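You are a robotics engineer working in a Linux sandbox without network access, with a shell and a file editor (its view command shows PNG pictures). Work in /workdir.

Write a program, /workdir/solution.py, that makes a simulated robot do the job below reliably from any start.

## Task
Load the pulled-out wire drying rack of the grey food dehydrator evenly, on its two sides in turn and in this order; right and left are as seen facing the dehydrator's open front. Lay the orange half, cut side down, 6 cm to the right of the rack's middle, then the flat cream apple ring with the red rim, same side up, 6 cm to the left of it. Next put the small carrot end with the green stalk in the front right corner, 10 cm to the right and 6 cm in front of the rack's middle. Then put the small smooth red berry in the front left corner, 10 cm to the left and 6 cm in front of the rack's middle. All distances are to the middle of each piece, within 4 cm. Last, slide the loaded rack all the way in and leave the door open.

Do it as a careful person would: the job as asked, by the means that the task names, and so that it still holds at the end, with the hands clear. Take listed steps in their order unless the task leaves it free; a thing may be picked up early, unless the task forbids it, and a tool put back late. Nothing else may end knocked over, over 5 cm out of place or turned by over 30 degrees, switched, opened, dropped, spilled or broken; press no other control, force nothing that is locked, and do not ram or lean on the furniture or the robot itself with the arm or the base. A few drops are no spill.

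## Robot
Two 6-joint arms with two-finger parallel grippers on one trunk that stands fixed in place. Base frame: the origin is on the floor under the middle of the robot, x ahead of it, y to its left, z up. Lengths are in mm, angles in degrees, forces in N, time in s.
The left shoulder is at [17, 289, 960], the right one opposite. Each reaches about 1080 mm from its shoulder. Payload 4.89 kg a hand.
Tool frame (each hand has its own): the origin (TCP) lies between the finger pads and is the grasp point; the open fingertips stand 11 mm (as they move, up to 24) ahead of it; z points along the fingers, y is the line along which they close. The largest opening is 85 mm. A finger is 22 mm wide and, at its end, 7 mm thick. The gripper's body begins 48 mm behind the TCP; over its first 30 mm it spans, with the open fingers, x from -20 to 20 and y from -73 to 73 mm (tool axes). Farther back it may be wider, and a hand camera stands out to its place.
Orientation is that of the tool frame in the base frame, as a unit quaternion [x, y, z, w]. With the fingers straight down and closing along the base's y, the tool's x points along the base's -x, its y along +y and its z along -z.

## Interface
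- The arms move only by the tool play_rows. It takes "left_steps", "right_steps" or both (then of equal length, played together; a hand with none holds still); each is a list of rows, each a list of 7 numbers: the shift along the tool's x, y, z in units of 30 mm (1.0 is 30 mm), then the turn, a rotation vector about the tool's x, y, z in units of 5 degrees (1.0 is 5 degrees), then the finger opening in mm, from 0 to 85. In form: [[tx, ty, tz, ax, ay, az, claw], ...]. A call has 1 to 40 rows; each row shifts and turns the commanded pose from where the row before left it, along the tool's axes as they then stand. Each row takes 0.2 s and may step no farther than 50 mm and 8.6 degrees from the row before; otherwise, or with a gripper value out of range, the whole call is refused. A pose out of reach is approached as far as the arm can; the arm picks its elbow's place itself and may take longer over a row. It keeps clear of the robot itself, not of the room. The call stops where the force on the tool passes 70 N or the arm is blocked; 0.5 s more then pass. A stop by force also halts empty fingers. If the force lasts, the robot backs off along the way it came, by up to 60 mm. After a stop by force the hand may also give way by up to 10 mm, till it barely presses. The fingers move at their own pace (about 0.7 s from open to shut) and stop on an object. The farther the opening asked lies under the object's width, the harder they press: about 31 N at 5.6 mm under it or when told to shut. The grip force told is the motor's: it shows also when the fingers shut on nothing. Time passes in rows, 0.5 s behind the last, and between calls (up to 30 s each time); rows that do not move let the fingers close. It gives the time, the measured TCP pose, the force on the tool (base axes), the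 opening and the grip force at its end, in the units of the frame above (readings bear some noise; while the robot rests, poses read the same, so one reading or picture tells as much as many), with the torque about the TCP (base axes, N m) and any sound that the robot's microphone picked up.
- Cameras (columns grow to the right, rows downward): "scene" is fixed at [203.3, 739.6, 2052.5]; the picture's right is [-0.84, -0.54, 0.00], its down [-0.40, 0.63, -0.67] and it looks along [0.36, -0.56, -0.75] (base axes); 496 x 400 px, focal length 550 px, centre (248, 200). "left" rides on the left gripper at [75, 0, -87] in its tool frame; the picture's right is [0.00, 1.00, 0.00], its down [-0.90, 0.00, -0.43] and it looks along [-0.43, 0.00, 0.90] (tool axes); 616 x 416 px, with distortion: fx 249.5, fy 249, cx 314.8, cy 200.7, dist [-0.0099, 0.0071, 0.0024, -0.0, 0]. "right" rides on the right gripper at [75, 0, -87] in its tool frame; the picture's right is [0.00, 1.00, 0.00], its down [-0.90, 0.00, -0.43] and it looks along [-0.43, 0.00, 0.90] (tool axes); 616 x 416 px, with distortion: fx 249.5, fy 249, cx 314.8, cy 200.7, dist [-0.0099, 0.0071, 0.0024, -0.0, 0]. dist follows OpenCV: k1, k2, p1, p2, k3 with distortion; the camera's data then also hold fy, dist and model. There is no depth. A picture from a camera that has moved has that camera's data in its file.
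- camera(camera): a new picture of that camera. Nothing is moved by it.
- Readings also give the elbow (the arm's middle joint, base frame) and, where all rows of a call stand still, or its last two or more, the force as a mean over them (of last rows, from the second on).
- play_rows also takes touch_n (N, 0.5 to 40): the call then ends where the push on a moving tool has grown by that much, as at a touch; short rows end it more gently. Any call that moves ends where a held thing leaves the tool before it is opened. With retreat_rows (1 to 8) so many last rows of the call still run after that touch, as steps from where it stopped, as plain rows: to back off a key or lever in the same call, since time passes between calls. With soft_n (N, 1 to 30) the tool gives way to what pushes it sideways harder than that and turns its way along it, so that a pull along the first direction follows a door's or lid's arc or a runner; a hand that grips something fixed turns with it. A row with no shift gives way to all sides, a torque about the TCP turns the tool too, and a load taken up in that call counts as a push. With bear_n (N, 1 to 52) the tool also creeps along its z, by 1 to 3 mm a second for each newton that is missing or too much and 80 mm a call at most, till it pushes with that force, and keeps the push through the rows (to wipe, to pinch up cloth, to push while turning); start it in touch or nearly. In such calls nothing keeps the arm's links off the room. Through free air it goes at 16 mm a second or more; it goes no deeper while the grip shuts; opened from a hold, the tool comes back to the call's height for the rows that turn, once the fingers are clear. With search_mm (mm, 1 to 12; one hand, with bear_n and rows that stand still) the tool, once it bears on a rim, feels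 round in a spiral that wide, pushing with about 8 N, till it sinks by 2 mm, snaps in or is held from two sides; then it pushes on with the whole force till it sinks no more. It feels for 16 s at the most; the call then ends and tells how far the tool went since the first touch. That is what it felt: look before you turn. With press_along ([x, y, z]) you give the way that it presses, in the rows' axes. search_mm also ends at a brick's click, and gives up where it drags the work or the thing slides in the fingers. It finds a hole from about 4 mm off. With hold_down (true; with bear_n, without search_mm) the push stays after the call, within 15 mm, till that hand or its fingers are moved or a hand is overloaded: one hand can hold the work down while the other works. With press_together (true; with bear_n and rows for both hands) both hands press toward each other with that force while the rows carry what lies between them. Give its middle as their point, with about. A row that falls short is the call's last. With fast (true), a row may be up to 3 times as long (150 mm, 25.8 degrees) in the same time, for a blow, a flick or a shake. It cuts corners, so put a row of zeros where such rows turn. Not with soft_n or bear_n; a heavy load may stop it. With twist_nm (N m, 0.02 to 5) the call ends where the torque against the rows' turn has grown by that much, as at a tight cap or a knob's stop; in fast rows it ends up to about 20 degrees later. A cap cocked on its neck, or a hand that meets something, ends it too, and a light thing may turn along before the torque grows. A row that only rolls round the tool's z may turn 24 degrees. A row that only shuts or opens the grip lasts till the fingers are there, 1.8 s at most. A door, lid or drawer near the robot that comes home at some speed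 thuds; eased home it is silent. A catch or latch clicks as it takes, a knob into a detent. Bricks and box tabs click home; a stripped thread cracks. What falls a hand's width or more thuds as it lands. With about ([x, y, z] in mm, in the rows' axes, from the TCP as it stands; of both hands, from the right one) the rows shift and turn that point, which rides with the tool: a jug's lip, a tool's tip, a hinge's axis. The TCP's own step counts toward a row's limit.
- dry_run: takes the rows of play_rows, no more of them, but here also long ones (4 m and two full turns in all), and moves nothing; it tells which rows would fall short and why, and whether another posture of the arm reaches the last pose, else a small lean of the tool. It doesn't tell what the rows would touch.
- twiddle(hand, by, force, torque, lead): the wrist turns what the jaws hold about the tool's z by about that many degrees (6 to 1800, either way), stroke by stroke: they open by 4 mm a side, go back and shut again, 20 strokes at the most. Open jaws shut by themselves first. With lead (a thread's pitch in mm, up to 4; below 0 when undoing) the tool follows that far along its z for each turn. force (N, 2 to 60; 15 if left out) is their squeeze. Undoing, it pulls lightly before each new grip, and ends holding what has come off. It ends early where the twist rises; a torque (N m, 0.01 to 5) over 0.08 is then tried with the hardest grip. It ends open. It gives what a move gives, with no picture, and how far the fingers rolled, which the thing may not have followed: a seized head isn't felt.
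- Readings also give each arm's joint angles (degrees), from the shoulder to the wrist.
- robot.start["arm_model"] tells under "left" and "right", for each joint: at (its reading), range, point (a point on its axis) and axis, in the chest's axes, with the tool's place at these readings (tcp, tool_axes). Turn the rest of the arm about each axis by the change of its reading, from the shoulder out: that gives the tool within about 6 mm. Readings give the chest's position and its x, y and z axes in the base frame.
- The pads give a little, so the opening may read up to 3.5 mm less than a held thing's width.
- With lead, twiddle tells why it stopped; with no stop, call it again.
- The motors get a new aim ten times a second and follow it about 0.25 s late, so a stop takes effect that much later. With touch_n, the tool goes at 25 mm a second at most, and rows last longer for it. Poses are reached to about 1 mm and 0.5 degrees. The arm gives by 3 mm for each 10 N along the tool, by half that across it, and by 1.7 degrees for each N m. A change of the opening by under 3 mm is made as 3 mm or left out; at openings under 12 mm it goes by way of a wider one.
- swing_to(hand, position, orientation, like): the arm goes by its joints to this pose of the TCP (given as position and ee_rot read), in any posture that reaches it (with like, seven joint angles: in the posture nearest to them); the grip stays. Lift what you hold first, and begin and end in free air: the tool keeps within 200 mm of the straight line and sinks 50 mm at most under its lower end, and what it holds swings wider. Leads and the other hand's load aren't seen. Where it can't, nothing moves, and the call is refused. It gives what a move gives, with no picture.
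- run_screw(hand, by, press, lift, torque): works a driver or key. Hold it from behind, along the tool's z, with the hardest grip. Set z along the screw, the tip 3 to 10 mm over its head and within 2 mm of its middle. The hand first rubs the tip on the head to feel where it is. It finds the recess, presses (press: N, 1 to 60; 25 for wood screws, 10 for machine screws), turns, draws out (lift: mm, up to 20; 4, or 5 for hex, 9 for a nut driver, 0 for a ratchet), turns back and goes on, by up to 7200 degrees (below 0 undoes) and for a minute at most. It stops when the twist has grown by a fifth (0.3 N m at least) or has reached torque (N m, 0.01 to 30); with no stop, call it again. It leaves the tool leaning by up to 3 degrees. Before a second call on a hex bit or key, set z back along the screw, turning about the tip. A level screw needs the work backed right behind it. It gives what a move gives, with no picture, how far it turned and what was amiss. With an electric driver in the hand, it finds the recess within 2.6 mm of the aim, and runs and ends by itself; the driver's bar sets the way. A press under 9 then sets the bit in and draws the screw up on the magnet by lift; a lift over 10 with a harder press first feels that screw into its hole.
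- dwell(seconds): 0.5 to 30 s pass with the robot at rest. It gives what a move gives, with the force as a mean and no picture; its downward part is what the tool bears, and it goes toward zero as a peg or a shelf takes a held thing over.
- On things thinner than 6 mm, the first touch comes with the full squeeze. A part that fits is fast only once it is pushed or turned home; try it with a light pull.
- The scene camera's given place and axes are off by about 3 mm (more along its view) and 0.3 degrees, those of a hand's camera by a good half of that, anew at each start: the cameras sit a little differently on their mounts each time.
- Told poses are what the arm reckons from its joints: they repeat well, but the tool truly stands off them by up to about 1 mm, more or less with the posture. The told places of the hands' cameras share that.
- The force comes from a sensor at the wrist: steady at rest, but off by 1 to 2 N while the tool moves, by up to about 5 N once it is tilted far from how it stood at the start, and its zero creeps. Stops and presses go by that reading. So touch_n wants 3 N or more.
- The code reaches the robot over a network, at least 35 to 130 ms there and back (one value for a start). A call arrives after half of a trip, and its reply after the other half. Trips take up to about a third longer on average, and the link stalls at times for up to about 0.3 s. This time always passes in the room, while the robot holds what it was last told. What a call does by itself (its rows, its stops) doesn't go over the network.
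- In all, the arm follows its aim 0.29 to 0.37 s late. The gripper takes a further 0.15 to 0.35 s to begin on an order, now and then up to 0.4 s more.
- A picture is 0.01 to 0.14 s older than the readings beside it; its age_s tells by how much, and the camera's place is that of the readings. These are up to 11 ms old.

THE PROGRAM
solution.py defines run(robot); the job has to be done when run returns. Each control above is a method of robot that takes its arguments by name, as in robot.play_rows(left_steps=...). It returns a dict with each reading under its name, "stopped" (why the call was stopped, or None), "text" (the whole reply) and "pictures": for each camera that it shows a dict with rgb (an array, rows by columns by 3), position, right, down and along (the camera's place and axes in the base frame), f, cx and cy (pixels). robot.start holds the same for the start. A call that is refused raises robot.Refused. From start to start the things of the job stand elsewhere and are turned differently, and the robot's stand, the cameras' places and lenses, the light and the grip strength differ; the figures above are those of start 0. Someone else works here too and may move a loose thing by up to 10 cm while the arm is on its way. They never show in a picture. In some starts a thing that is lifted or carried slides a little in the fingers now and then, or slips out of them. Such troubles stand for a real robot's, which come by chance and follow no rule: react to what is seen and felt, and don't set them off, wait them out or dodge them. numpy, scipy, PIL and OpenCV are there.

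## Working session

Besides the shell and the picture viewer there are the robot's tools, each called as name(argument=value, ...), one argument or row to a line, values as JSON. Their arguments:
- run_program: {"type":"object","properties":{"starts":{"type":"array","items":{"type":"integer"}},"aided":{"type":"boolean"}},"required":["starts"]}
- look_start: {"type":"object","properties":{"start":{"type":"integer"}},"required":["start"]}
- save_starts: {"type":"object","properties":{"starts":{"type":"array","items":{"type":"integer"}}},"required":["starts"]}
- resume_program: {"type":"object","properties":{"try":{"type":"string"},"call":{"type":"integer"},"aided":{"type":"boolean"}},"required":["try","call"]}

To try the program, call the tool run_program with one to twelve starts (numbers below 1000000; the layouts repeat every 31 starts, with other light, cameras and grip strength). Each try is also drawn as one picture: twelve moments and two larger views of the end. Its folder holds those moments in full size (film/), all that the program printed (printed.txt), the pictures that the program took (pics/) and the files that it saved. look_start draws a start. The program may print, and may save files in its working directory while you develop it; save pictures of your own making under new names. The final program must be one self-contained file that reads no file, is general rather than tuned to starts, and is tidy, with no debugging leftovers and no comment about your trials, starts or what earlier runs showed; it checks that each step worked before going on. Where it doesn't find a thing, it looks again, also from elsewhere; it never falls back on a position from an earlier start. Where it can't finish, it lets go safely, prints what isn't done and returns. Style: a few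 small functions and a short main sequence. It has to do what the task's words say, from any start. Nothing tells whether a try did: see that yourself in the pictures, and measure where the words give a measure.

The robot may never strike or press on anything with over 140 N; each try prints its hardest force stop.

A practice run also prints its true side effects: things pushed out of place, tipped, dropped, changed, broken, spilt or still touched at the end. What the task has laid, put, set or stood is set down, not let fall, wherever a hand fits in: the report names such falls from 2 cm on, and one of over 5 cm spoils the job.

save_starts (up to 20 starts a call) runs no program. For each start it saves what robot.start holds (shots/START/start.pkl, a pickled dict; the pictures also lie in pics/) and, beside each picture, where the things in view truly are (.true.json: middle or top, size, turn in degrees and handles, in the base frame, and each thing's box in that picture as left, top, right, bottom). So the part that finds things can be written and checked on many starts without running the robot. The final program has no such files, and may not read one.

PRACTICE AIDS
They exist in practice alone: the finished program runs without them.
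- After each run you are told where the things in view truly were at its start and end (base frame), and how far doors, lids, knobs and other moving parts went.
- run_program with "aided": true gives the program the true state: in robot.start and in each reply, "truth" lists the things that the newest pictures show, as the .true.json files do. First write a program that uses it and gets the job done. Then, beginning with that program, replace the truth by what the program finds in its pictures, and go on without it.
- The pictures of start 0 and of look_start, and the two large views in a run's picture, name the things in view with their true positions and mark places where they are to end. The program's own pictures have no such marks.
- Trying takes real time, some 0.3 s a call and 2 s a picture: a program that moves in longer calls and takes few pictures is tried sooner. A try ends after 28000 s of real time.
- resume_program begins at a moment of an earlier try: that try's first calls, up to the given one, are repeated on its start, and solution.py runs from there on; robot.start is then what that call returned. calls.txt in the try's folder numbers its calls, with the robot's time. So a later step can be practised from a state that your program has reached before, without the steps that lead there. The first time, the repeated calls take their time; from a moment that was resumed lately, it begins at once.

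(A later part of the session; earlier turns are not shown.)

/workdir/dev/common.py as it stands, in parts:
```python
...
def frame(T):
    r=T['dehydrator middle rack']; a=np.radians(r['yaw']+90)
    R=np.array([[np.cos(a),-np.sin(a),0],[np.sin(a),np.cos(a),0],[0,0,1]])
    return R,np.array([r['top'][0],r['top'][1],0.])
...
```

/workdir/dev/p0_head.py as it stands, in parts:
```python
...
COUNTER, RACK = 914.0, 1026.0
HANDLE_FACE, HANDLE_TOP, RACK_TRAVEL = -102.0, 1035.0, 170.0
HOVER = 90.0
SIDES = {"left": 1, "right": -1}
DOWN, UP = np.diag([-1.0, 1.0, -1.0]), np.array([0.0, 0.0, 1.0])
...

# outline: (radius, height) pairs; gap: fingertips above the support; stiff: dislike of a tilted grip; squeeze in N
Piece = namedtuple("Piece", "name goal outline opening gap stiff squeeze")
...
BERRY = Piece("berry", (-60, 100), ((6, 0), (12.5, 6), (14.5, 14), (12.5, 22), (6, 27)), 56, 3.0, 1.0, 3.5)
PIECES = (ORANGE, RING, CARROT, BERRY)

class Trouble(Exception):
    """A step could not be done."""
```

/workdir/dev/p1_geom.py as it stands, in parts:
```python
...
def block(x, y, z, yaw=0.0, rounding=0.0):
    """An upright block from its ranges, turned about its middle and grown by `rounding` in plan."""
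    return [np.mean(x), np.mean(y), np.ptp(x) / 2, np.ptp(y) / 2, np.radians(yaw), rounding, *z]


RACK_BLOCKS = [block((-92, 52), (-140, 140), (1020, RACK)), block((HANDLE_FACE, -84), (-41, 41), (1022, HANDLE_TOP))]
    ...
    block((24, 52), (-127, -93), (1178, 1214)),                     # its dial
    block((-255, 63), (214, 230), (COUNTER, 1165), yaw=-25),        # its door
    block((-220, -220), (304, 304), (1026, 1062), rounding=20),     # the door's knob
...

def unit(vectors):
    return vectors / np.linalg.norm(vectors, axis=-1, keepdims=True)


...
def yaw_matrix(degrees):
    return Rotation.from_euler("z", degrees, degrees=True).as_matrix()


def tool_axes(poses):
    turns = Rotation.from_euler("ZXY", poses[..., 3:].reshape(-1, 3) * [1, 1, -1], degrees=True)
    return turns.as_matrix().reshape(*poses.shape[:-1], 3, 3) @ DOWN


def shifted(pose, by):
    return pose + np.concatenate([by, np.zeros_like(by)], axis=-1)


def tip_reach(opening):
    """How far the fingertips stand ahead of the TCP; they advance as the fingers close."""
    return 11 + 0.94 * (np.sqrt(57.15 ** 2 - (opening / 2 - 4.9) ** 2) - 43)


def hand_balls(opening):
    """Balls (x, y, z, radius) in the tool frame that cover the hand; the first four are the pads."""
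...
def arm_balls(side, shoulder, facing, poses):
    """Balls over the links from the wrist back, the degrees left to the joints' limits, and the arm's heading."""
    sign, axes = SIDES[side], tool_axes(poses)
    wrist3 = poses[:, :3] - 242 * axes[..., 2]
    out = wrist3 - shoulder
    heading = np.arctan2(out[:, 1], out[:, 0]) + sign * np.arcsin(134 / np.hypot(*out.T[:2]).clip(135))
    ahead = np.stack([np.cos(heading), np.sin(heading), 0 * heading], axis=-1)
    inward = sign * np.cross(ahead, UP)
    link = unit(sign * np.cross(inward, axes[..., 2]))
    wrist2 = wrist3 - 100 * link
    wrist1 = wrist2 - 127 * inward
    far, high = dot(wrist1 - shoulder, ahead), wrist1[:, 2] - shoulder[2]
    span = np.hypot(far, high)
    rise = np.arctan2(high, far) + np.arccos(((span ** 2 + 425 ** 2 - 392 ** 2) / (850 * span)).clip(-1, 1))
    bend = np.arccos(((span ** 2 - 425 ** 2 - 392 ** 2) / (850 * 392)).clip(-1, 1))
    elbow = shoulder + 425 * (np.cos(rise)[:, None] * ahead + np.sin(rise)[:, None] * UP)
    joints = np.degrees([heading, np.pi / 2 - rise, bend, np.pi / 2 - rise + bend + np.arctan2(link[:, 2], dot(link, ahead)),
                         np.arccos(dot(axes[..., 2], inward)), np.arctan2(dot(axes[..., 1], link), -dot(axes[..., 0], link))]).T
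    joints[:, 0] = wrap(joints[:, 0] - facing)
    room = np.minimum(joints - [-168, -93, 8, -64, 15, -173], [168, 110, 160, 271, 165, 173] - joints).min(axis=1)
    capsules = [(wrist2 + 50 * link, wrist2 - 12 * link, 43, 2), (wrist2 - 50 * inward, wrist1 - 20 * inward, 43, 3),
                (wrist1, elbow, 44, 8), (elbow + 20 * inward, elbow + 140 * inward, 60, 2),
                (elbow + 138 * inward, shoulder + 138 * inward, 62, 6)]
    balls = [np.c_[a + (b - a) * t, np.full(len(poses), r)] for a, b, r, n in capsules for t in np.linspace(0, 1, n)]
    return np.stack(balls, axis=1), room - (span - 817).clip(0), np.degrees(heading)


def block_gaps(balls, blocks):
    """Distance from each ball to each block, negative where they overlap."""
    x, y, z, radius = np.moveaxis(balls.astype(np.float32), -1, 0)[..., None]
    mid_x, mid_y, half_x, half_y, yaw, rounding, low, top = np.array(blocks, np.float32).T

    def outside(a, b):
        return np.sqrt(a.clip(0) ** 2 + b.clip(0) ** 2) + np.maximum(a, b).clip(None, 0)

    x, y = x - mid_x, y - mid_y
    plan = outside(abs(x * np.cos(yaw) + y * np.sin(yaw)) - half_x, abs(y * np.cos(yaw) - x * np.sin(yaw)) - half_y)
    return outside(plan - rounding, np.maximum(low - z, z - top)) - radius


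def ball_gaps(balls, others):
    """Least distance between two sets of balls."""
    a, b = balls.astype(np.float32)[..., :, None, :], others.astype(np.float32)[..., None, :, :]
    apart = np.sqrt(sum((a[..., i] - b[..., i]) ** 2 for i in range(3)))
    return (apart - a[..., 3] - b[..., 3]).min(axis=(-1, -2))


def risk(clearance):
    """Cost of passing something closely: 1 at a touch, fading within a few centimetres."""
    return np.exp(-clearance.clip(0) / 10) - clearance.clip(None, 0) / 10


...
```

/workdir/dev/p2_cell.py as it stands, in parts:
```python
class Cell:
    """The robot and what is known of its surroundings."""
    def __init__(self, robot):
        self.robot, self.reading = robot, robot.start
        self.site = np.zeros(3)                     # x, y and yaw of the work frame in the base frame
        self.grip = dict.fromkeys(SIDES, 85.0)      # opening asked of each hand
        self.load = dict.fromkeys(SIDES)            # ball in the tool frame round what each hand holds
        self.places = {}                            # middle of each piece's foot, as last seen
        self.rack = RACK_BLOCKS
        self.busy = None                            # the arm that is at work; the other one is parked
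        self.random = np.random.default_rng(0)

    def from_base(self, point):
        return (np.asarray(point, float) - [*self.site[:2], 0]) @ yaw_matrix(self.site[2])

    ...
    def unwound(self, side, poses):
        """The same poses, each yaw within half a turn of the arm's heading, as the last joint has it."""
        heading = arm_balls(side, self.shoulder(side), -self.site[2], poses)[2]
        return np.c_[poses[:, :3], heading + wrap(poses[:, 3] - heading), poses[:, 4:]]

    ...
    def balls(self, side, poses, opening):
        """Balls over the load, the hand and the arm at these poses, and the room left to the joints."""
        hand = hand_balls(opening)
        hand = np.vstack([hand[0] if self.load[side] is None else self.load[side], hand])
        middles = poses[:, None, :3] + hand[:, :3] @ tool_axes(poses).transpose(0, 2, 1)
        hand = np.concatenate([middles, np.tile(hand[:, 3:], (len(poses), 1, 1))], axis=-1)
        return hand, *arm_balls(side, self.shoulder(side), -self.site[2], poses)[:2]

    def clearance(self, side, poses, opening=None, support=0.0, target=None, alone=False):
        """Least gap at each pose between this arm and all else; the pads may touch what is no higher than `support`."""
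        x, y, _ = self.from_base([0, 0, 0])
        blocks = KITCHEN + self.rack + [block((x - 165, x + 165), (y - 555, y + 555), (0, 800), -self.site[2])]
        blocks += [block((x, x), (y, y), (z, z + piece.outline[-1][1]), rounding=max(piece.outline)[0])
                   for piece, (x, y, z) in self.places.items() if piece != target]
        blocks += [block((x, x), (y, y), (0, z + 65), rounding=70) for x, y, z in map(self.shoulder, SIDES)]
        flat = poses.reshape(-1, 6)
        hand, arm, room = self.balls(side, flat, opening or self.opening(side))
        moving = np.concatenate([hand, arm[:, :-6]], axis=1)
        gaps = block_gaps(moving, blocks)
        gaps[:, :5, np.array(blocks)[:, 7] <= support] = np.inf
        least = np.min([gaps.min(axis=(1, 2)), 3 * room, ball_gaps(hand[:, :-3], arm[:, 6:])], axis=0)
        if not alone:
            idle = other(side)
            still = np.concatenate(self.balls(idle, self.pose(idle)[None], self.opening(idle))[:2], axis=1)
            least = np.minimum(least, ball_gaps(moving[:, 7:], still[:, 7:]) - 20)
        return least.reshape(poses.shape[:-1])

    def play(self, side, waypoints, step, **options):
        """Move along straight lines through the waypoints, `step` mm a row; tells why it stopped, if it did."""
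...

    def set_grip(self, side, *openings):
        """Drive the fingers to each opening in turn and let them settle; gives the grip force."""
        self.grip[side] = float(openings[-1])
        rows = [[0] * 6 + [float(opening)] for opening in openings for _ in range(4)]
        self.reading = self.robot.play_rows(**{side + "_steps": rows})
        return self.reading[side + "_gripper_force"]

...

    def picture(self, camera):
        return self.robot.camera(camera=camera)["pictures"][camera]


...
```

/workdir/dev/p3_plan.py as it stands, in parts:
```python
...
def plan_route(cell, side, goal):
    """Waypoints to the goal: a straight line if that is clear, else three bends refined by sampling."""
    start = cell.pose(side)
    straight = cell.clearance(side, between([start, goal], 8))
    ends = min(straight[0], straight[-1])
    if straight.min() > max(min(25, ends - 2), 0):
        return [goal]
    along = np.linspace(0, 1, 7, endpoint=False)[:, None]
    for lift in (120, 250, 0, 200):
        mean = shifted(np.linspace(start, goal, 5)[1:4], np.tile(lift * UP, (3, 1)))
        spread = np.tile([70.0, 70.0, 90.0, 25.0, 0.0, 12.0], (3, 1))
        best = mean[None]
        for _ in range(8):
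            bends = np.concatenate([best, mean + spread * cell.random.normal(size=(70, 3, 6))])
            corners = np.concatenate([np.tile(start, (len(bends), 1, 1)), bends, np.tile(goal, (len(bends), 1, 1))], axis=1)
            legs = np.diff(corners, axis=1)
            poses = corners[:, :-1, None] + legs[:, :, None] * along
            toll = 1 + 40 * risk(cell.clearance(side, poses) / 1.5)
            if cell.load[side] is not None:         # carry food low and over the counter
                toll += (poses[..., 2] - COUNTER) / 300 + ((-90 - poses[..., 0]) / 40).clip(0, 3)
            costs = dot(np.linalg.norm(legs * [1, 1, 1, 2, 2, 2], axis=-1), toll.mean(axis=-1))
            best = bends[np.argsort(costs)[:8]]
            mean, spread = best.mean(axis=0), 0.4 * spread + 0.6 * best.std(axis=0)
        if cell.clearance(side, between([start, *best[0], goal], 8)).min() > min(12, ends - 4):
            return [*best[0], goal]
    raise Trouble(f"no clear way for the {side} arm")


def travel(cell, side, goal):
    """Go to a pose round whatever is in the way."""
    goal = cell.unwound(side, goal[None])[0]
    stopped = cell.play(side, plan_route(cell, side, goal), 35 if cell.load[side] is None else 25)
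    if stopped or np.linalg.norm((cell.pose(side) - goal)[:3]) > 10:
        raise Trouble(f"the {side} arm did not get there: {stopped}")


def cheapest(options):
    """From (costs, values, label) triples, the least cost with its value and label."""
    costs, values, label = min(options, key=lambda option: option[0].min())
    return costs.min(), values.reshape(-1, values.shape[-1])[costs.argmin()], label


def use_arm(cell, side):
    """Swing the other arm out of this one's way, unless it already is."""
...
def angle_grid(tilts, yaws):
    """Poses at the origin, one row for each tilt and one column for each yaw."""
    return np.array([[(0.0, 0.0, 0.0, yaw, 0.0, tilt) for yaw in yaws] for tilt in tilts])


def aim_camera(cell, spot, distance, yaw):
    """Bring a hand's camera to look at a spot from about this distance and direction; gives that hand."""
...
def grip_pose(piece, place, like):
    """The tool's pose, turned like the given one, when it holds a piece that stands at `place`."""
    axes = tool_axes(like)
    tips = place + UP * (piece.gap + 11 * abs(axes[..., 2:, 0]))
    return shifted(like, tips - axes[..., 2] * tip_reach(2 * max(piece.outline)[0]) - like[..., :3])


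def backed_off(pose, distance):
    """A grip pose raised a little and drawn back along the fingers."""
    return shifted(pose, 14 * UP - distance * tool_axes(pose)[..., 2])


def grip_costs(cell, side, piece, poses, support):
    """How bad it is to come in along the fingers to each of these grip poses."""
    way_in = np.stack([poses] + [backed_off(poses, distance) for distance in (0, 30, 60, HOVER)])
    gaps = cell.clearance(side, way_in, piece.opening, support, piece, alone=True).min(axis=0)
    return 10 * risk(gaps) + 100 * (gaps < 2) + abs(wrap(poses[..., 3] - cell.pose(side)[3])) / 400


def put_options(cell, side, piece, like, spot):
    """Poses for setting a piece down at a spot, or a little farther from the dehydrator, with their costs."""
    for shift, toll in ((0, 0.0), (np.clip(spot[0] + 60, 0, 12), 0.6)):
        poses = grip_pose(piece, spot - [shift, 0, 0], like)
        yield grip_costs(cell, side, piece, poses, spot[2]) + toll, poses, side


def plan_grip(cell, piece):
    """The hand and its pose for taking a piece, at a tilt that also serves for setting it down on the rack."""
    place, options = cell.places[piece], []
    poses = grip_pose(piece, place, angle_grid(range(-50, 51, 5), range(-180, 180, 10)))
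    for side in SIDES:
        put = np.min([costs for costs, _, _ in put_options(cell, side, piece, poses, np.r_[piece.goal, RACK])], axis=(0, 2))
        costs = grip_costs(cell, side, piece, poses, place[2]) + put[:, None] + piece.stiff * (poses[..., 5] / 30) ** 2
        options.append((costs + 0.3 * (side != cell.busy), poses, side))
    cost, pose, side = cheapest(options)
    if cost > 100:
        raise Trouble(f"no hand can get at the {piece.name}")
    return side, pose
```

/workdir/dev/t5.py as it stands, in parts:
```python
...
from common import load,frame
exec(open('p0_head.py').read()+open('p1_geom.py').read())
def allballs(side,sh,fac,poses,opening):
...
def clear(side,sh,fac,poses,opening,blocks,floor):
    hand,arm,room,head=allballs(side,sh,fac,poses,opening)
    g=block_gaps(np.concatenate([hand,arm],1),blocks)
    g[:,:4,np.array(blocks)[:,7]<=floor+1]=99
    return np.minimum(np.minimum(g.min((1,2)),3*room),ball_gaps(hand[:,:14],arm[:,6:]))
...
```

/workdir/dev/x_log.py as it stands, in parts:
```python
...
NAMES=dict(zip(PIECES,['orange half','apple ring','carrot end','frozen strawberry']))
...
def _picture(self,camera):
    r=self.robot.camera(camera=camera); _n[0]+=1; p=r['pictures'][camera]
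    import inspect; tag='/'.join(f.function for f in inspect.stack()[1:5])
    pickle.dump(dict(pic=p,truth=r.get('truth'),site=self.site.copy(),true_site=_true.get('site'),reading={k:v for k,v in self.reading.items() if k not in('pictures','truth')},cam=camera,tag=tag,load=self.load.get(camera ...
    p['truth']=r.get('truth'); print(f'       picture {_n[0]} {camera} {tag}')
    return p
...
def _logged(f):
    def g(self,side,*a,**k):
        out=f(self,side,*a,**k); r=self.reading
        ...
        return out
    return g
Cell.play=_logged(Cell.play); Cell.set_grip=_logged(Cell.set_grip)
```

```bash
cd /workdir/dev && python3 - <<'E'
import re
s=open('p0_head.py').read()
a=s.index('# outline:'); b=s.index('PIECES = ')
s=s[:a]+'''# outline: (radius, height) pairs; opening: of the fingers on the way in; gap: fingertips above the support;
# stiff: dislike of a tilted grip; closings: openings tried in turn until the grip force reaches squeeze (N)
Piece = namedtuple("Piece", "name goal outline opening gap stiff closings squeeze")
ORANGE = Piece("orange half", (0, -60), ((36, 0), (34.5, 10), (30, 20), (22, 28.5), (10, 34.6)), 85, 1.0, 1.0, (57,), 5.0)
RING = Piece("apple ring", (0, 60), ((33.3, 0), (33.3, 6)), 85, 0.5, 2.0, tuple(range(68, 56, -1)), 3.0)
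CARROT = Piece("carrot end", (-60, -100), ((14, 0), (13, 14), (4, 20)), 56, 2.0, 1.0, (24, 20), 3.0)
BERRY = Piece("berry", (-60, 100), ((6, 0), (12.5, 6), (14.5, 14), (12.5, 22), (6, 27)), 56, 3.0, 1.0,
              tuple(np.arange(30.5, 21, -0.5)), 1.5)
'''+s[b:]
s=s.replace('HOVER = 90.0','HOVER, ATTEMPTS = 90.0, 14')
open('p0_head.py','w').write(s)

s=open('p1_geom.py').read()
s=s.replace("block((-255, 63), (214, 230), (COUNTER, 1165), yaw=-25),        # its door","block((-257, 65), (211, 233), (COUNTER, 1176), yaw=-25),        # its door, which swings at a touch")
s=s.replace("(wrist1, elbow, 44, 8)","(wrist1, elbow, 45, 13)")
open('p1_geom.py','w').write(s)

s=open('p2_cell.py').read()
s=s.replace('''        self.load = dict.fromkeys(SIDES)            # ball in the tool frame round what each hand holds
        self.places = {}                            # middle of each piece's foot, as last seen
''','''        self.load = []                              # balls in the tool frame round the piece in the hand
        self.places = {}                            # middle of each piece's foot, while it is known
        self.traces = {}                            # where each piece was last seen or held
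''')
s=s.replace('''        hand = hand_balls(opening)
        hand = np.vstack([hand[0] if self.load[side] is None else self.load[side], hand])
''','''        hand = np.array([*self.load, *hand_balls(opening)] if side == self.busy else hand_balls(opening))
''')
s=s.replace("gaps[:, :5, np.array","gaps[:, :len(self.load) + 4, np.array")
s=s.replace("ball_gaps(moving[:, 7:], still[:, 7:])","ball_gaps(moving[:, 4:], still[:, 4:])")
a=s.index('    def set_grip'); b=s.index('    def picture')
s=s[:a]+'''    def set_grip(self, side, opening):
        self.grip[side] = float(opening)
        self.reading = self.robot.play_rows(**{side + "_steps": [[0] * 6 + [self.grip[side]]] * 4})

    def grip_force(self, side):
        """The grip force once the fingers have settled."""
        self.reading = self.robot.dwell(seconds=0.5)
        return self.reading[side + "_gripper_force"]

    def holds(self):
        return bool(self.load) and max(self.grip_force(self.busy) for _ in range(2)) > 0.6

'''+s[b:]
open('p2_cell.py','w').write(s)

s=open('p3_plan.py').read()
s=s.replace("if cell.load[side] is not None:         # carry","if cell.load:                           # carry")
s=s.replace("35 if cell.load[side] is None else 25","30 if cell.load else 35")
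s=s.replace('''    tips = place + UP * (piece.gap + 11 * abs(axes[..., 2:, 0]))
    return''','''    slope = axes[..., 2:, 0]                        # tilted pads touch with their lowest corner
    tips = place + UP * (piece.gap + 11 * abs(slope)) + 7 * (4 * slope).clip(-1, 1) * unit(axes[..., 0] * [1, 1, 0])
    return''')
s=s.replace("range(-50, 51, 5), range(-180, 180, 10)))\n    for side","range(-70, 71, 5), range(-180, 180, 10)))\n    for side")
open('p3_plan.py','w').write(s)
E
cat > p5_steps.py <<'E'
# ---------------------------------------------------------------- the steps

def look(cell, side):
    """Take a picture with a hand's camera and note where the pieces in it lie; gives those pieces."""
    seen = find_pieces(cell, side, cell.picture(side))
    cell.places.update(seen)
    cell.traces.update(seen)
    return seen


def search(cell, piece):
    """Look for a piece near its last trace, then all along the counter, then from other directions."""
    trace = cell.traces.get(piece, 4 * np.r_[piece.goal, 0])
    for yaw, spot in product((0, 40, -40), sorted(SPOTS, key=lambda spot: np.linalg.norm((spot - trace)[:2]))):
        try:
            if piece in look(cell, aim_camera(cell, spot, 480, yaw)):
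                return
        except Trouble:
            continue
    raise Trouble(f"the {piece.name} was not found")


def move(cell, waypoints, step, **options):
    """A short straight move of the working hand that must not be stopped."""
    stopped = cell.play(cell.busy, waypoints, step, **options)
    if stopped:
        raise Trouble(stopped)


def reach_for(cell, piece):
    """Bring open fingers round a piece, looking at it again on each stage of the way in; gives their pose."""
    side, pose = plan_grip(cell, piece)
    use_arm(cell, side)
    cell.set_grip(side, piece.opening)
    pose, planned = cell.unwound(side, pose[None])[0], cell.places[piece]
    travel(cell, side, backed_off(pose, HOVER))
    for distance in (35, 0):
        del cell.places[piece]
        place = look(cell, side).get(piece)
        if place is None or np.linalg.norm(place - planned) > 15:
            raise Trouble(f"the {piece.name} is not where it was")
        pose = grip_pose(piece, place, pose)
        if grip_costs(cell, side, piece, pose[None], place[2]) > 100:
            raise Trouble(f"there is no room round the {piece.name}")
        move(cell, [backed_off(pose, 35), backed_off(pose, distance)], 10, touch_n=5)
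    rise = piece.gap + (tip_reach(2 * radius(piece)) - tip_reach(piece.opening)) * np.cos(np.radians(pose[5]))
    move(cell, [pose], 3, touch_n=4)
    if cell.play(side, [shifted(pose, -(rise + 7) * UP)], 1, touch_n=4):
        pose[2] = cell.pose(side)[2] + rise
    move(cell, [pose], 5)
    return pose


def take(cell, piece):
    """Grip a piece no harder than it stands, and raise it."""
    pose, side = reach_for(cell, piece), cell.busy
    foot = cell.places.pop(piece)
    for opening in piece.closings:
        cell.set_grip(side, opening + 3.5)          # the fingers make small steps only from a wider opening
        cell.set_grip(side, opening)
        if cell.grip_force(side) >= piece.squeeze:
            break
    else:
        raise Trouble(f"the fingers missed the {piece.name}")
    rim = foot + 12 * UP + (radius(piece) - 12) * yaw_matrix(range(0, 360, 60))[:, :, 0]
    cell.load = [(*middle, 12) for middle in (rim - pose[:3]) @ tool_axes(pose)]
    move(cell, [shifted(pose, 25 * UP)], 12)


def put(cell, piece, spot):
    """Carry the held piece to a spot, lower it till it rests there, let go and look at it."""
    side = cell.busy
    _, pose, _ = cheapest(put_options(cell, side, piece, angle_grid([cell.pose(side)[5]], range(-180, 180, 10)), spot))
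    pose = cell.unwound(side, pose[None])[0]
    travel(cell, side, shifted(pose, 28 * UP))
    stopped = cell.play(side, [shifted(pose, 10 * UP)], 5, touch_n=4) or cell.play(side, [shifted(pose, -10 * UP)], 1.5, touch_n=3)
    if not stopped or not cell.holds() or cell.pose(side)[2] > pose[2] + 18:
        raise Trouble(f"the {piece.name} did not come to rest in the fingers")
    cell.set_grip(side, piece.opening)
    cell.load, cell.traces[piece] = [], spot
    move(cell, [backed_off(pose, 0), backed_off(pose, HOVER)], 12)
    look(cell, side)


def withdraw(cell, piece):
    """After a mishap, open the hand if it is empty, and draw it back from anything near."""
    side = cell.busy
    if not cell.holds():
        if cell.load:
            cell.load, cell.traces[piece] = [], cell.pose(side)[:3]
        cell.set_grip(side, piece.opening)
    poses = np.array([backed_off(cell.pose(side), distance) for distance in range(0, 91, 15)])
    cell.play(side, poses[:np.argmax(cell.clearance(side, poses).clip(None, 30)) + 1], 12, touch_n=10)


def in_place(cell, piece):
    return piece in cell.places and np.linalg.norm(cell.places[piece] - [*piece.goal, RACK]) < 25


def load(cell, piece, laid=False):
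    """Lay a piece in its place on the rack, starting over whenever a step goes wrong or the piece falls."""
    for _ in range(ATTEMPTS):
        if not cell.load and piece not in cell.places:
            search(cell, piece)
        if laid and in_place(cell, piece):
            return
        try:
            if not cell.load:
                take(cell, piece)
            put(cell, piece, np.r_[piece.goal, RACK])
            laid = True
        except Trouble as trouble:
            print(f"Trying the {piece.name} again: {trouble}")
            withdraw(cell, piece)
            laid = False
    raise Trouble(f"the {piece.name} is not in its place")


def check_rack(cell):
    """Look at the loaded rack afresh, and put right what has left its place."""
    cell.places.clear()
    look(cell, aim_camera(cell, np.array([-30.0, 0.0, RACK]), 330, 0))
    for piece in PIECES:
        load(cell, piece, laid=True)


def slide_in(cell):
    """Push the rack home by its handle with shut fingers, and draw the hand back."""
    poses = angle_grid((55, 60, 65), (-10, 0, 10))
    poses = shifted(poses, [HANDLE_FACE, 0, HANDLE_TOP - 6] - tool_axes(poses) @ [-6, 0, tip_reach(0)])
    ahead, cell.rack, places, cell.places = np.array([1.0, 0.0, 0.0]), [], cell.places, {}
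    stroke = np.stack([shifted(poses, distance * ahead) for distance in np.linspace(-50, RACK_TRAVEL, 6)])
    dislike = abs(poses[..., 3]) / 20 + abs(poses[..., 5] - 60) / 10
    _, pose, side = cheapest((10 * risk(cell.clearance(side, stroke, 1, alone=True).min(axis=0)) + dislike + 0.5 * (side != cell.busy), poses, side)
                             for side in SIDES)
    cell.rack, cell.places = RACK_BLOCKS, places
    use_arm(cell, side)
    cell.set_grip(side, 0)
    travel(cell, side, shifted(pose, -50 * ahead))
    move(cell, [shifted(pose, -20 * ahead)], 10, touch_n=5)
    cell.play(side, [shifted(pose, (RACK_TRAVEL - 25) * ahead)], 3, touch_n=40)
    stopped = cell.play(side, [shifted(pose, (RACK_TRAVEL + 20) * ahead)], 1, touch_n=12)
    travelled = cell.pose(side)[0] - pose[0]
    move(cell, [shifted(pose, 40 * ahead), shifted(pose, -50 * ahead + 50 * UP)], 20)
    look(cell, side)
    print('travelled', travelled)
    if not stopped or travelled < RACK_TRAVEL - 12:
        raise Trouble("the rack is not all the way in")


def run(robot):
    cell = Cell(robot)
    try:
        find_dehydrator(cell)
        for piece in PIECES:
            load(cell, piece)
        check_rack(cell)
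        slide_in(cell)
    except (Trouble, robot.Refused) as trouble:
        print(f"Not done: {trouble}")
E
python3 - <<'E'
import re
for f in ('p2_cell.py','p3_plan.py'):
    s=open('/workdir/dev/'+f).read()
    s=s.replace('max(piece.outline)[0]','radius(piece)')
    open('/workdir/dev/'+f,'w').write(s)
s=open('/workdir/dev/p1_geom.py').read()
s=s.replace('def unit(vectors):','def radius(piece):\n    return max(piece.outline)[0]\n\n\ndef unit(vectors):')
s=s.replace('''def block_gaps(balls, blocks):
    """Distance from each ball to each block, negative where they overlap."""
    x, y, z, radius = ''','''def block_gaps(balls, blocks):
    """Distance from each ball to each block, negative where they overlap."""
    x, y, z, size = ''').replace("z - top)) - radius","z - top)) - size")
open('/workdir/dev/p1_geom.py','w').write(s)
s=open('/workdir/dev/x_log.py').read()
s=s.replace("load=self.load.get(camera)","load=self.load")
s=s.replace("Cell.set_grip=_logged(Cell.set_grip)","Cell.set_grip=_logged(Cell.set_grip); Cell.grip_force=_logged(Cell.grip_force)")
open('/workdir/dev/x_log.py','w').write(s)
E
cat > x_aided.py <<'E'
SPOTS=np.array([(50,-270,COUNTER),(-30,0,RACK),(30,430,COUNTER),(-40,190,COUNTER),(250,-270,COUNTER),(0,800,COUNTER)])
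def find_pieces(cell,side,pic):
    out={}
    for t in pic['truth']:
        for p,n in NAMES.items():
            if t['name']==n:
                c=cell.from_base(t['centre'])
                print('          true',p.name,c,'tilt',t['tilt'])
                if abs(c[2]-12-COUNTER)<20: out[p]=np.r_[c[:2],COUNTER]
                elif abs(c[2]-12-RACK)<20: out[p]=np.r_[c[:2],RACK]
        if t['name']=='dehydrator door' and t['now']!=115: print('DOOR',t['now'])
    return out
def find_dehydrator(cell):
    r=[t for t in cell.robot.start['truth'] if t['name']=='dehydrator middle rack'][0]
    cell.site=np.array([*r['top'][:2],r['yaw']+90]); _true['site']=cell.site.copy()
    cell.picture(aim_camera(cell,np.array([0,0,RACK]),480,0))
_run=run
def run(robot):
    import io,contextlib
    buf=io.StringIO()
    try:
        with contextlib.redirect_stdout(buf): _run(robot)
    finally:
        open('log.txt','w').write(buf.getvalue())
        print('\n'.join(l[:150] for l in buf.getvalue().split('\n') if l[:1].isalpha()))
E
cat p0_head.py p1_geom.py p2_cell.py p3_plan.py p5_steps.py x_log.py x_aided.py > ../solution.py; cd .. ; python3 - <<'E'
import numpy as np,pickle,time
exec(open('/workdir/solution.py').read())
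import sys; sys.path.insert(0,'/workdir/dev')
from common import load as ld
for i in range(31):
    d,T=ld(i)
    class R: start=d
    c=Cell(R); r=T['dehydrator middle rack']; c.site=np.array([*r['top'][:2],r['yaw']+90])
    for p,n in NAMES.items():
        if n in T: c.places[p]=np.r_[c.from_base(T[n]['centre'])[:2],COUNTER]
    out=[]
    t0=time.time()
    for p in PIECES:
        if p not in c.places: out.append('   ?'); continue
        side,pose=plan_grip(c,p); pl=c.places[p]
        g=c.clearance(side,np.stack([pose]+[backed_off(pose,k) for k in (0,30,60,90)]),p.opening,COUNTER,p,alone=True).min()
        _,pp,_=cheapest(put_options(c,side,p,angle_grid([pose[5]],range(-180,180,10)),np.r_[p.goal,RACK]))
        g2=c.clearance(side,np.stack([pp]+[backed_off(pp,k) for k in (0,30,60,90)]),p.opening,RACK,p,alone=True).min()
        c.places[p]=np.r_[p.goal,RACK]; c.busy=side
        out.append(f'{side[0]} y{pose[3]:4.0f} t{pose[5]:3.0f} {g:3.0f}/{g2:3.0f}')
    print(i,' | '.join(out),round(time.time()-t0,1))
E
```

```text
0 r y  20 t 25  30/ 24 | l y-150 t 15  41/ 24 | r y   0 t  0  40/ 23 | l y-100 t 20  41/ 21 3.2
1 r y  30 t 30  37/ 30 | l y -60 t 15  41/ 24 | r y  10 t  0  40/ 23 | l y   0 t 20  18/ 21 2.9
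2 r y  30 t 25  35/ 24 | l y-100 t 20  37/ 21 | r y -10 t  0  40/ 23 | l y   0 t -5  39/ 22 2.9
3 r y  30 t 30  37/ 30 | l y   0 t 15  41/ 24 | r y -20 t  0  39/ 23 | l y   0 t -5  42/ 22 2.9
4 r y -30 t 30  36/ 30 | l y  10 t 15  32/ 24 | r y   0 t  0  40/ 23 | l y   0 t-10  42/ 25 2.9
5 r y-160 t-45  18/ 28 | l y -20 t 20  30/ 20 | r y   0 t  0  40/ 23 | l y   0 t-10  42/ 25 3.0
6 r y -50 t 30  34/ 30 | l y -70 t 15  41/ 24 | r y   0 t  0  40/ 23 | l y -80 t 15  42/ 20 3.1
7 r y  10 t 35  28/ 30 | l y   0 t 15  41/ 24 | r y   0 t  0  40/ 23 | l y-110 t 25  12/ 14 3.2
8 r y  30 t 25  38/ 24 | l y -10 t 15  41/ 24 | r y   0 t  0  40/ 23 | l y   0 t -5  42/ 22 2.9
9 r y  80 t 35  24/ 30 | l y -10 t 15  35/ 24 | r y   0 t  5  41/ 23 | l y -90 t 20  41/ 21 2.8
10 r y  40 t 30  33/ 30 | l y  40 t 15  41/ 24 | r y   0 t  0  40/ 23 | l y   0 t -5  42/ 22 2.9
11    ? | l y   0 t 20  41/ 32 | r y -10 t  5  40/ 41 | l y-100 t 20  28/ 21 2.2
12 r y  10 t 40  19/ 32 | l y -10 t 20  41/ 21 | r y   0 t 10  41/ 22 | l y-100 t 10  41/ 20 2.8
13 r y  30 t 30  37/ 30 | l y   0 t 15  41/ 24 | r y   0 t  0  40/ 23 | l y -90 t 15  40/ 20 2.9
14 r y  30 t 30  37/ 30 | l y   0 t 15  41/ 24 | r y   0 t  0  40/ 23 | l y   0 t -5  42/ 22 2.9
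15 r y -50 t 30  36/ 30 | l y   0 t 15  41/ 24 | r y  30 t  0  39/ 23 | l y -70 t 10  42/ 20 3.0
16 r y   0 t 30  37/ 30 | l y -90 t 15  41/ 24 | r y   0 t  0  40/ 23 | l y -10 t  0  41/ 22 2.9
17    ? | l y -20 t 20  28/ 31 | r y -20 t 10  41/ 41 | l y   0 t-10  42/ 25 2.1
18 r y-160 t-45  13/ 28 | l y -20 t 20  26/ 20 | r y   0 t  0  40/ 23 | l y   0 t-10  42/ 25 2.7
19 r y  20 t 30  34/ 30 | l y   0 t 15  41/ 24 | r y  20 t  0  40/ 23 | l y   0 t  0  41/ 22 2.7
20 r y  40 t 30  37/ 30 | l y -80 t 15  41/ 24 | r y   0 t  0  40/ 23 | l y   0 t 20  33/ 21 2.9
21 r y  50 t 30  37/ 30 | l y -20 t 55  24/ 17 | r y  50 t  0  40/ 23 | l y 140 t-45  32/ 15 3.1
22 r y  20 t 30  34/ 30 | l y   0 t 15  41/ 24 | r y   0 t  0  40/ 23 | l y   0 t -5  42/ 22 3.1
23 r y  30 t 30  35/ 30 | l y -10 t 15  41/ 24 | r y   0 t  0  40/ 23 | l y   0 t -5  42/ 22 2.8
24 r y  90 t 30  37/ 30 | l y   0 t 15  41/ 24 | r y   0 t  0  40/ 23 | l y -80 t 20  41/ 21 2.8
25 r y   0 t 30  31/ 30 | l y -30 t 15  41/ 24 | r y   0 t  0  40/ 23 | l y   0 t-10  42/ 25 3.0
26 r y  20 t 35  30/ 31 | l y -30 t 15  41/ 24 | r y   0 t  0  40/ 23 | l y   0 t-10  42/ 25 2.6
27 r y  30 t 25  39/ 24 | l y -90 t 15  38/ 24 | r y   0 t  0  40/ 23 | l y   0 t  0  41/ 22 2.5
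28 r y  20 t 30  28/ 30 | l y   0 t 15  41/ 24 | r y   0 t  0  40/ 23 | l y   0 t-10  42/ 25 2.4
29 r y-180 t-45  12/ 28 | l y -20 t 15  41/ 24 | r y -20 t  5  34/ 23 | l y  20 t-10  42/ 25 2.5
30 r y  50 t 30  37/ 30 | l y   0 t 15  41/ 24 | r y   0 t  0  40/ 23 | l y -90 t 10  36/ 20 2.4
```

run_program(
  starts=[21,7,18,1],
  aided=true,
)

```text
start 21: the program ran to its end; ended at 286 s after 145 calls; force stops 0; side effects: orange half broken; picture: runs/019_start21/film.png
truly, at the start (base frame, mm): orange half middle [200.0, -722.0, 932.0], turned 138.0 degrees; dehydrator middle rack top [502.0, -559.0, 1026.0], turned -135.0 degrees; apple ring middle [715.0, -234.0, 917.0], turned 36.0 degrees; carrot end middle [282.0, -757.0, 924.0], turned -154.0 degrees; frozen strawberry middle [827.0, -225.0, 927.0], turned 105.0 degrees; dehydrator middle tray middle [515.0, -571.0, 1024.0], slid to 170.0 (shut 0.0, open 170.0); dehydrator dial middle [454.0, -666.0, 1196.0], turned to 0.0 degrees (shut 0.0, open 180.0); upper pantry left door middle [115.0, -1043.0, 1597.0], turned to 0.0 degrees (shut 0.0, open 92.0); dehydrator door middle [591.0, -332.0, 1041.0], turned to 115.0 degrees (shut 0.0, open 115.0)
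truly, at the end (base frame, mm): orange half middle [572.0, -713.0, 1044.0], turned 108.0 degrees; dehydrator middle rack top [622.0, -679.0, 1026.0], turned -135.0 degrees; apple ring middle [658.0, -629.0, 1029.0], turned 56.0 degrees; carrot end middle [509.0, -707.0, 1036.0], turned -83.0 degrees; frozen strawberry middle [650.0, -566.0, 1039.0], turned 108.0 degrees; dehydrator middle tray middle [635.0, -691.0, 1024.0], slid to 0.0 (shut 0.0, open 170.0); dehydrator door middle [591.0, -332.0, 1041.0], turned to 115.0 degrees (shut 0.0, open 115.0); dehydrator dial middle [454.0, -666.0, 1196.0], turned to 0.0 degrees (shut 0.0, open 180.0); dehydrator top tray middle [635.0, -691.0, 1094.0], slid to 0.0 (shut 0.0, open 170.0); dehydrator bottom tray middle [635.0, -691.0, 954.0], slid to 0.0 (shut 0.0, open 170.0); pot cabinet drawer middle [491.0, -660.0, 785.0], slid to 0.0 (shut 0.0, open 384.0); food dehydrator middle [648.0, -704.0, 1071.0], turned -135.0 degrees
truly, parts that move: dehydrator middle tray slides from 0 (shut) to 170 (open) mm: 170 at the start, -0 to 170 on the way, 0 at the end; dehydrator dial turns from 0 (shut) to 180 (open) degrees: 0 at the start, 0 to 0 on the way, 0 at the end; upper pantry left door turns from 0 (shut) to 92 (open) degrees: 0 at the start, 0 to 0 on the way, 0 at the end; dehydrator door turns from 0 (shut) to 115 (open) degrees: 115 at the start, 115 to 115 on the way, 115 at the end; dehydrator top tray slides from 0 (shut) to 170 (open) mm: 0 at the start, 0 to 0 on the way, 0 at the end; pot cabinet drawer slides from 0 (shut) to 384 (open) mm: 0 at the start, 0 to 0 on the way, 0 at the end; dehydrator bottom tray slides from 0 (shut) to 170 (open) mm: 0 at the start, 0 to 0 on the way, 0 at the end; dehydrator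 fan turns from 0 (shut) to 360 (open) degrees: 0 at the start, 0 to 0 on the way, 0 at the end
travelled 164.05773082021867

start 7: the program ran to its end; ended at 283 s after 148 calls; force stops 0; side effects: none; picture: runs/019_start7/film.png
truly, at the start (base frame, mm): orange half middle [907.0, -300.0, 932.0], turned -90.0 degrees; dehydrator middle rack top [700.0, -40.0, 1026.0], turned -90.0 degrees; apple ring middle [725.0, 382.0, 917.0], turned 81.0 degrees; carrot end middle [706.0, -343.0, 924.0], turned -89.0 degrees; frozen strawberry middle [651.0, 203.0, 927.0], turned 63.0 degrees; dehydrator middle tray middle [718.0, -40.0, 1024.0], slid to 170.0 (shut 0.0, open 170.0); dehydrator door middle [602.0, 183.0, 1041.0], turned to 115.0 degrees (shut 0.0, open 115.0); dehydrator dial middle [742.0, -150.0, 1196.0], turned to 0.0 degrees (shut 0.0, open 180.0)
truly, at the end (base frame, mm): orange half middle [859.0, -101.0, 1044.0], turned -120.0 degrees; apple ring middle [869.0, 20.0, 1029.0], turned 83.0 degrees; carrot end middle [810.0, -140.0, 1036.0], turned -21.0 degrees; frozen strawberry middle [809.0, 59.0, 1039.0], turned 171.0 degrees; dehydrator middle tray middle [888.0, -40.0, 1024.0], slid to 0.0 (shut 0.0, open 170.0); dehydrator door middle [602.0, 183.0, 1041.0], turned to 115.0 degrees (shut 0.0, open 115.0); dehydrator dial middle [742.0, -150.0, 1196.0], turned to 0.0 degrees (shut 0.0, open 180.0); dehydrator top tray middle [888.0, -40.0, 1094.0], slid to 0.0 (shut 0.0, open 170.0); dehydrator bottom tray middle [888.0, -40.0, 954.0], slid to 0.0 (shut 0.0, open 170.0); pot cabinet drawer middle [764.0, -120.0, 785.0], slid to 0.0 (shut 0.0, open 384.0); food dehydrator middle [906.0, -40.0, 1071.0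], turned -90.0 degrees
truly, parts that move: dehydrator middle tray slides from 0 (shut) to 170 (open) mm: 170 at the start, -0 to 170 on the way, 0 at the end; dehydrator door turns from 0 (shut) to 115 (open) degrees: 115 at the start, 115 to 115 on the way, 115 at the end; dehydrator dial turns from 0 (shut) to 180 (open) degrees: 0 at the start, 0 to 0 on the way, 0 at the end; dehydrator top tray slides from 0 (shut) to 170 (open) mm: 0 at the start, 0 to 0 on the way, 0 at the end; dehydrator bottom tray slides from 0 (shut) to 170 (open) mm: 0 at the start, 0 to 0 on the way, 0 at the end; pot cabinet drawer slides from 0 (shut) to 384 (open) mm: 0 at the start, 0 to 0 on the way, 0 at the end; dehydrator fan turns from 0 (shut) to 360 (open) degrees: 0 at the start, 0 to 0 on the way, -0 at the end; egg cooker button slides from 0 (shut) to 3 (open) mm: -0 at the start, -0 to -0 on the way, -0 at the end
Trying the orange half again: the right arm did not get there: stopped in row 5 (right hand): the held thing left the tool; the commanded pose is now 
Trying the apple ring again: the left arm did not get there: stopped in row 23 (left hand): the held thing left the tool; the commanded pose is now th
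travelled 163.67396463614506

start 18: the program ran to its end; ended at 456 s after 229 calls; force stops 0; side effects: pressed on pantry high l with the arm or base; picture: runs/019_start18/film.png
truly, at the start (base frame, mm): orange half middle [1027.0, -200.0, 932.0], turned -90.0 degrees; dehydrator middle rack top [800.0, 60.0, 1026.0], turned -90.0 degrees; apple ring middle [977.0, 440.0, 917.0], turned -90.0 degrees; carrot end middle [798.0, -230.0, 924.0], turned -39.0 degrees; frozen strawberry middle [765.0, 418.0, 927.0], turned 143.0 degrees; dehydrator middle tray middle [818.0, 60.0, 1024.0], slid to 170.0 (shut 0.0, open 170.0); dehydrator door middle [702.0, 283.0, 1041.0], turned to 115.0 degrees (shut 0.0, open 115.0)
truly, at the end (base frame, mm): orange half middle [959.0, 0.0, 1044.0], turned -114.0 degrees; apple ring middle [971.0, 120.0, 1029.0], turned -71.0 degrees; carrot end middle [910.0, -41.0, 1036.0], turned 32.0 degrees; frozen strawberry middle [911.0, 159.0, 1039.0], turned 61.0 degrees; dehydrator middle tray middle [988.0, 60.0, 1024.0], slid to 0.0 (shut 0.0, open 170.0); dehydrator door middle [702.0, 283.0, 1041.0], turned to 115.0 degrees (shut 0.0, open 115.0); dehydrator dial middle [842.0, -50.0, 1196.0], turned to 0.0 degrees (shut 0.0, open 180.0); dehydrator top tray middle [988.0, 60.0, 1094.0], slid to 0.0 (shut 0.0, open 170.0); dehydrator bottom tray middle [988.0, 60.0, 954.0], slid to 0.0 (shut 0.0, open 170.0); pot cabinet drawer middle [864.0, -20.0, 785.0], slid to 0.0 (shut 0.0, open 384.0); food dehydrator middle [1006.0, 60.0, 1071.0], turned -90.0 degrees
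truly, parts that move: dehydrator middle tray slides from 0 (shut) to 170 (open) mm: 170 at the start, -0 to 170 on the way, 0 at the end; dehydrator door turns from 0 (shut) to 115 (open) degrees: 115 at the start, 115 to 115 on the way, 115 at the end; dehydrator dial turns from 0 (shut) to 180 (open) degrees: 0 at the start, 0 to 0 on the way, 0 at the end; dehydrator top tray slides from 0 (shut) to 170 (open) mm: 0 at the start, 0 to 0 on the way, 0 at the end; dehydrator bottom tray slides from 0 (shut) to 170 (open) mm: 0 at the start, 0 to 0 on the way, 0 at the end; pot cabinet drawer slides from 0 (shut) to 384 (open) mm: 0 at the start, 0 to 0 on the way, 0 at the end; dehydrator fan turns from 0 (shut) to 360 (open) degrees: 0 at the start, 0 to 0 on the way, 0 at the end; egg cooker lid turns from 0 (shut) to 100 (open) degrees: -0 at the start, -0 to -0 on the way, -0 at the end
Trying the orange half again: stopped in row 5 (right hand): the arm was blocked (forearm on something outside); the commanded pose is now the measure
Trying the orange half again: stopped in row 5 (right hand): the arm was blocked (forearm on something outside); the commanded pose is now the measure
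Trying the orange half again: stopped in row 5 (right hand): the arm was blocked (forearm on something outside); the commanded pose is now the measure
Trying the orange half again: stopped in row 2 (right hand): the arm was blocked (forearm on something outside); the commanded pose is now the measure
Trying the orange half again: stopped in row 5 (right hand): the arm was blocked (forearm on something outside); the commanded pose is now the measure
Trying the orange half again: stopped in row 5 (right hand): the arm was blocked (forearm on something outside); the commanded pose is now the measure
Trying the orange half again: stopped in row 3 (right hand): the arm was blocked (forearm on something outside); the commanded pose is now the measure
Trying the orange half again: the right arm did not get there: stopped in row 5 (right hand): the held thing left the tool; the commanded pose is now 
travelled 163.97396463614513

start 1: the program ran to its end; ended at 264 s after 139 calls; force stops 0; side effects: none; picture: runs/019_start1/film.png
truly, at the start (base frame, mm): orange half middle [893.0, -300.0, 932.0], turned -90.0 degrees; dehydrator middle rack top [750.0, -40.0, 1026.0], turned -90.0 degrees; apple ring middle [656.0, 321.0, 917.0], turned 93.0 degrees; carrot end middle [734.0, -397.0, 924.0], turned 119.0 degrees; frozen strawberry middle [797.0, 542.0, 927.0], turned 86.0 degrees; dehydrator middle tray middle [768.0, -40.0, 1024.0], slid to 170.0 (shut 0.0, open 170.0); dehydrator dial middle [792.0, -150.0, 1196.0], turned to 0.0 degrees (shut 0.0, open 180.0); dehydrator door middle [652.0, 183.0, 1041.0], turned to 115.0 degrees (shut 0.0, open 115.0)
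truly, at the end (base frame, mm): orange half middle [909.0, -101.0, 1044.0], turned -119.0 degrees; dehydrator middle rack top [920.0, -40.0, 1026.0], turned -90.0 degrees; apple ring middle [909.0, 20.0, 1029.0], turned 133.0 degrees; carrot end middle [861.0, -140.0, 1036.0], turned 129.0 degrees; frozen strawberry middle [860.0, 60.0, 1039.0], turned 65.0 degrees; dehydrator middle tray middle [938.0, -40.0, 1024.0], slid to 0.0 (shut 0.0, open 170.0); dehydrator door middle [652.0, 183.0, 1041.0], turned to 115.0 degrees (shut 0.0, open 115.0); dehydrator dial middle [792.0, -150.0, 1196.0], turned to 0.0 degrees (shut 0.0, open 180.0); dehydrator top tray middle [938.0, -40.0, 1094.0], slid to 0.0 (shut 0.0, open 170.0); dehydrator bottom tray middle [938.0, -40.0, 954.0], slid to 0.0 (shut 0.0, open 170.0); pot cabinet drawer middle [814.0, -120.0, 785.0], slid to 0.0 (shut 0.0, open 384.0); food dehydrator middle [956.0, -40.0, 1071.0], turned -90.0 degrees
truly, parts that move: dehydrator middle tray slides from 0 (shut) to 170 (open) mm: 170 at the start, -0 to 170 on the way, 0 at the end; dehydrator dial turns from 0 (shut) to 180 (open) degrees: 0 at the start, 0 to 0 on the way, 0 at the end; dehydrator door turns from 0 (shut) to 115 (open) degrees: 115 at the start, 115 to 115 on the way, 115 at the end; dehydrator top tray slides from 0 (shut) to 170 (open) mm: 0 at the start, 0 to 0 on the way, 0 at the end; dehydrator bottom tray slides from 0 (shut) to 170 (open) mm: 0 at the start, 0 to 0 on the way, 0 at the end; pot cabinet drawer slides from 0 (shut) to 384 (open) mm: 0 at the start, 0 to 0 on the way, 0 at the end; dehydrator fan turns from 0 (shut) to 360 (open) degrees: -0 at the start, -0 to -0 on the way, -0 at the end; gadget cabinet top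 drawer slides from 0 (shut) to 400 (open) mm: 0 at the start, 0 to 0 on the way, 0 at the end
travelled 163.97396463614513
```

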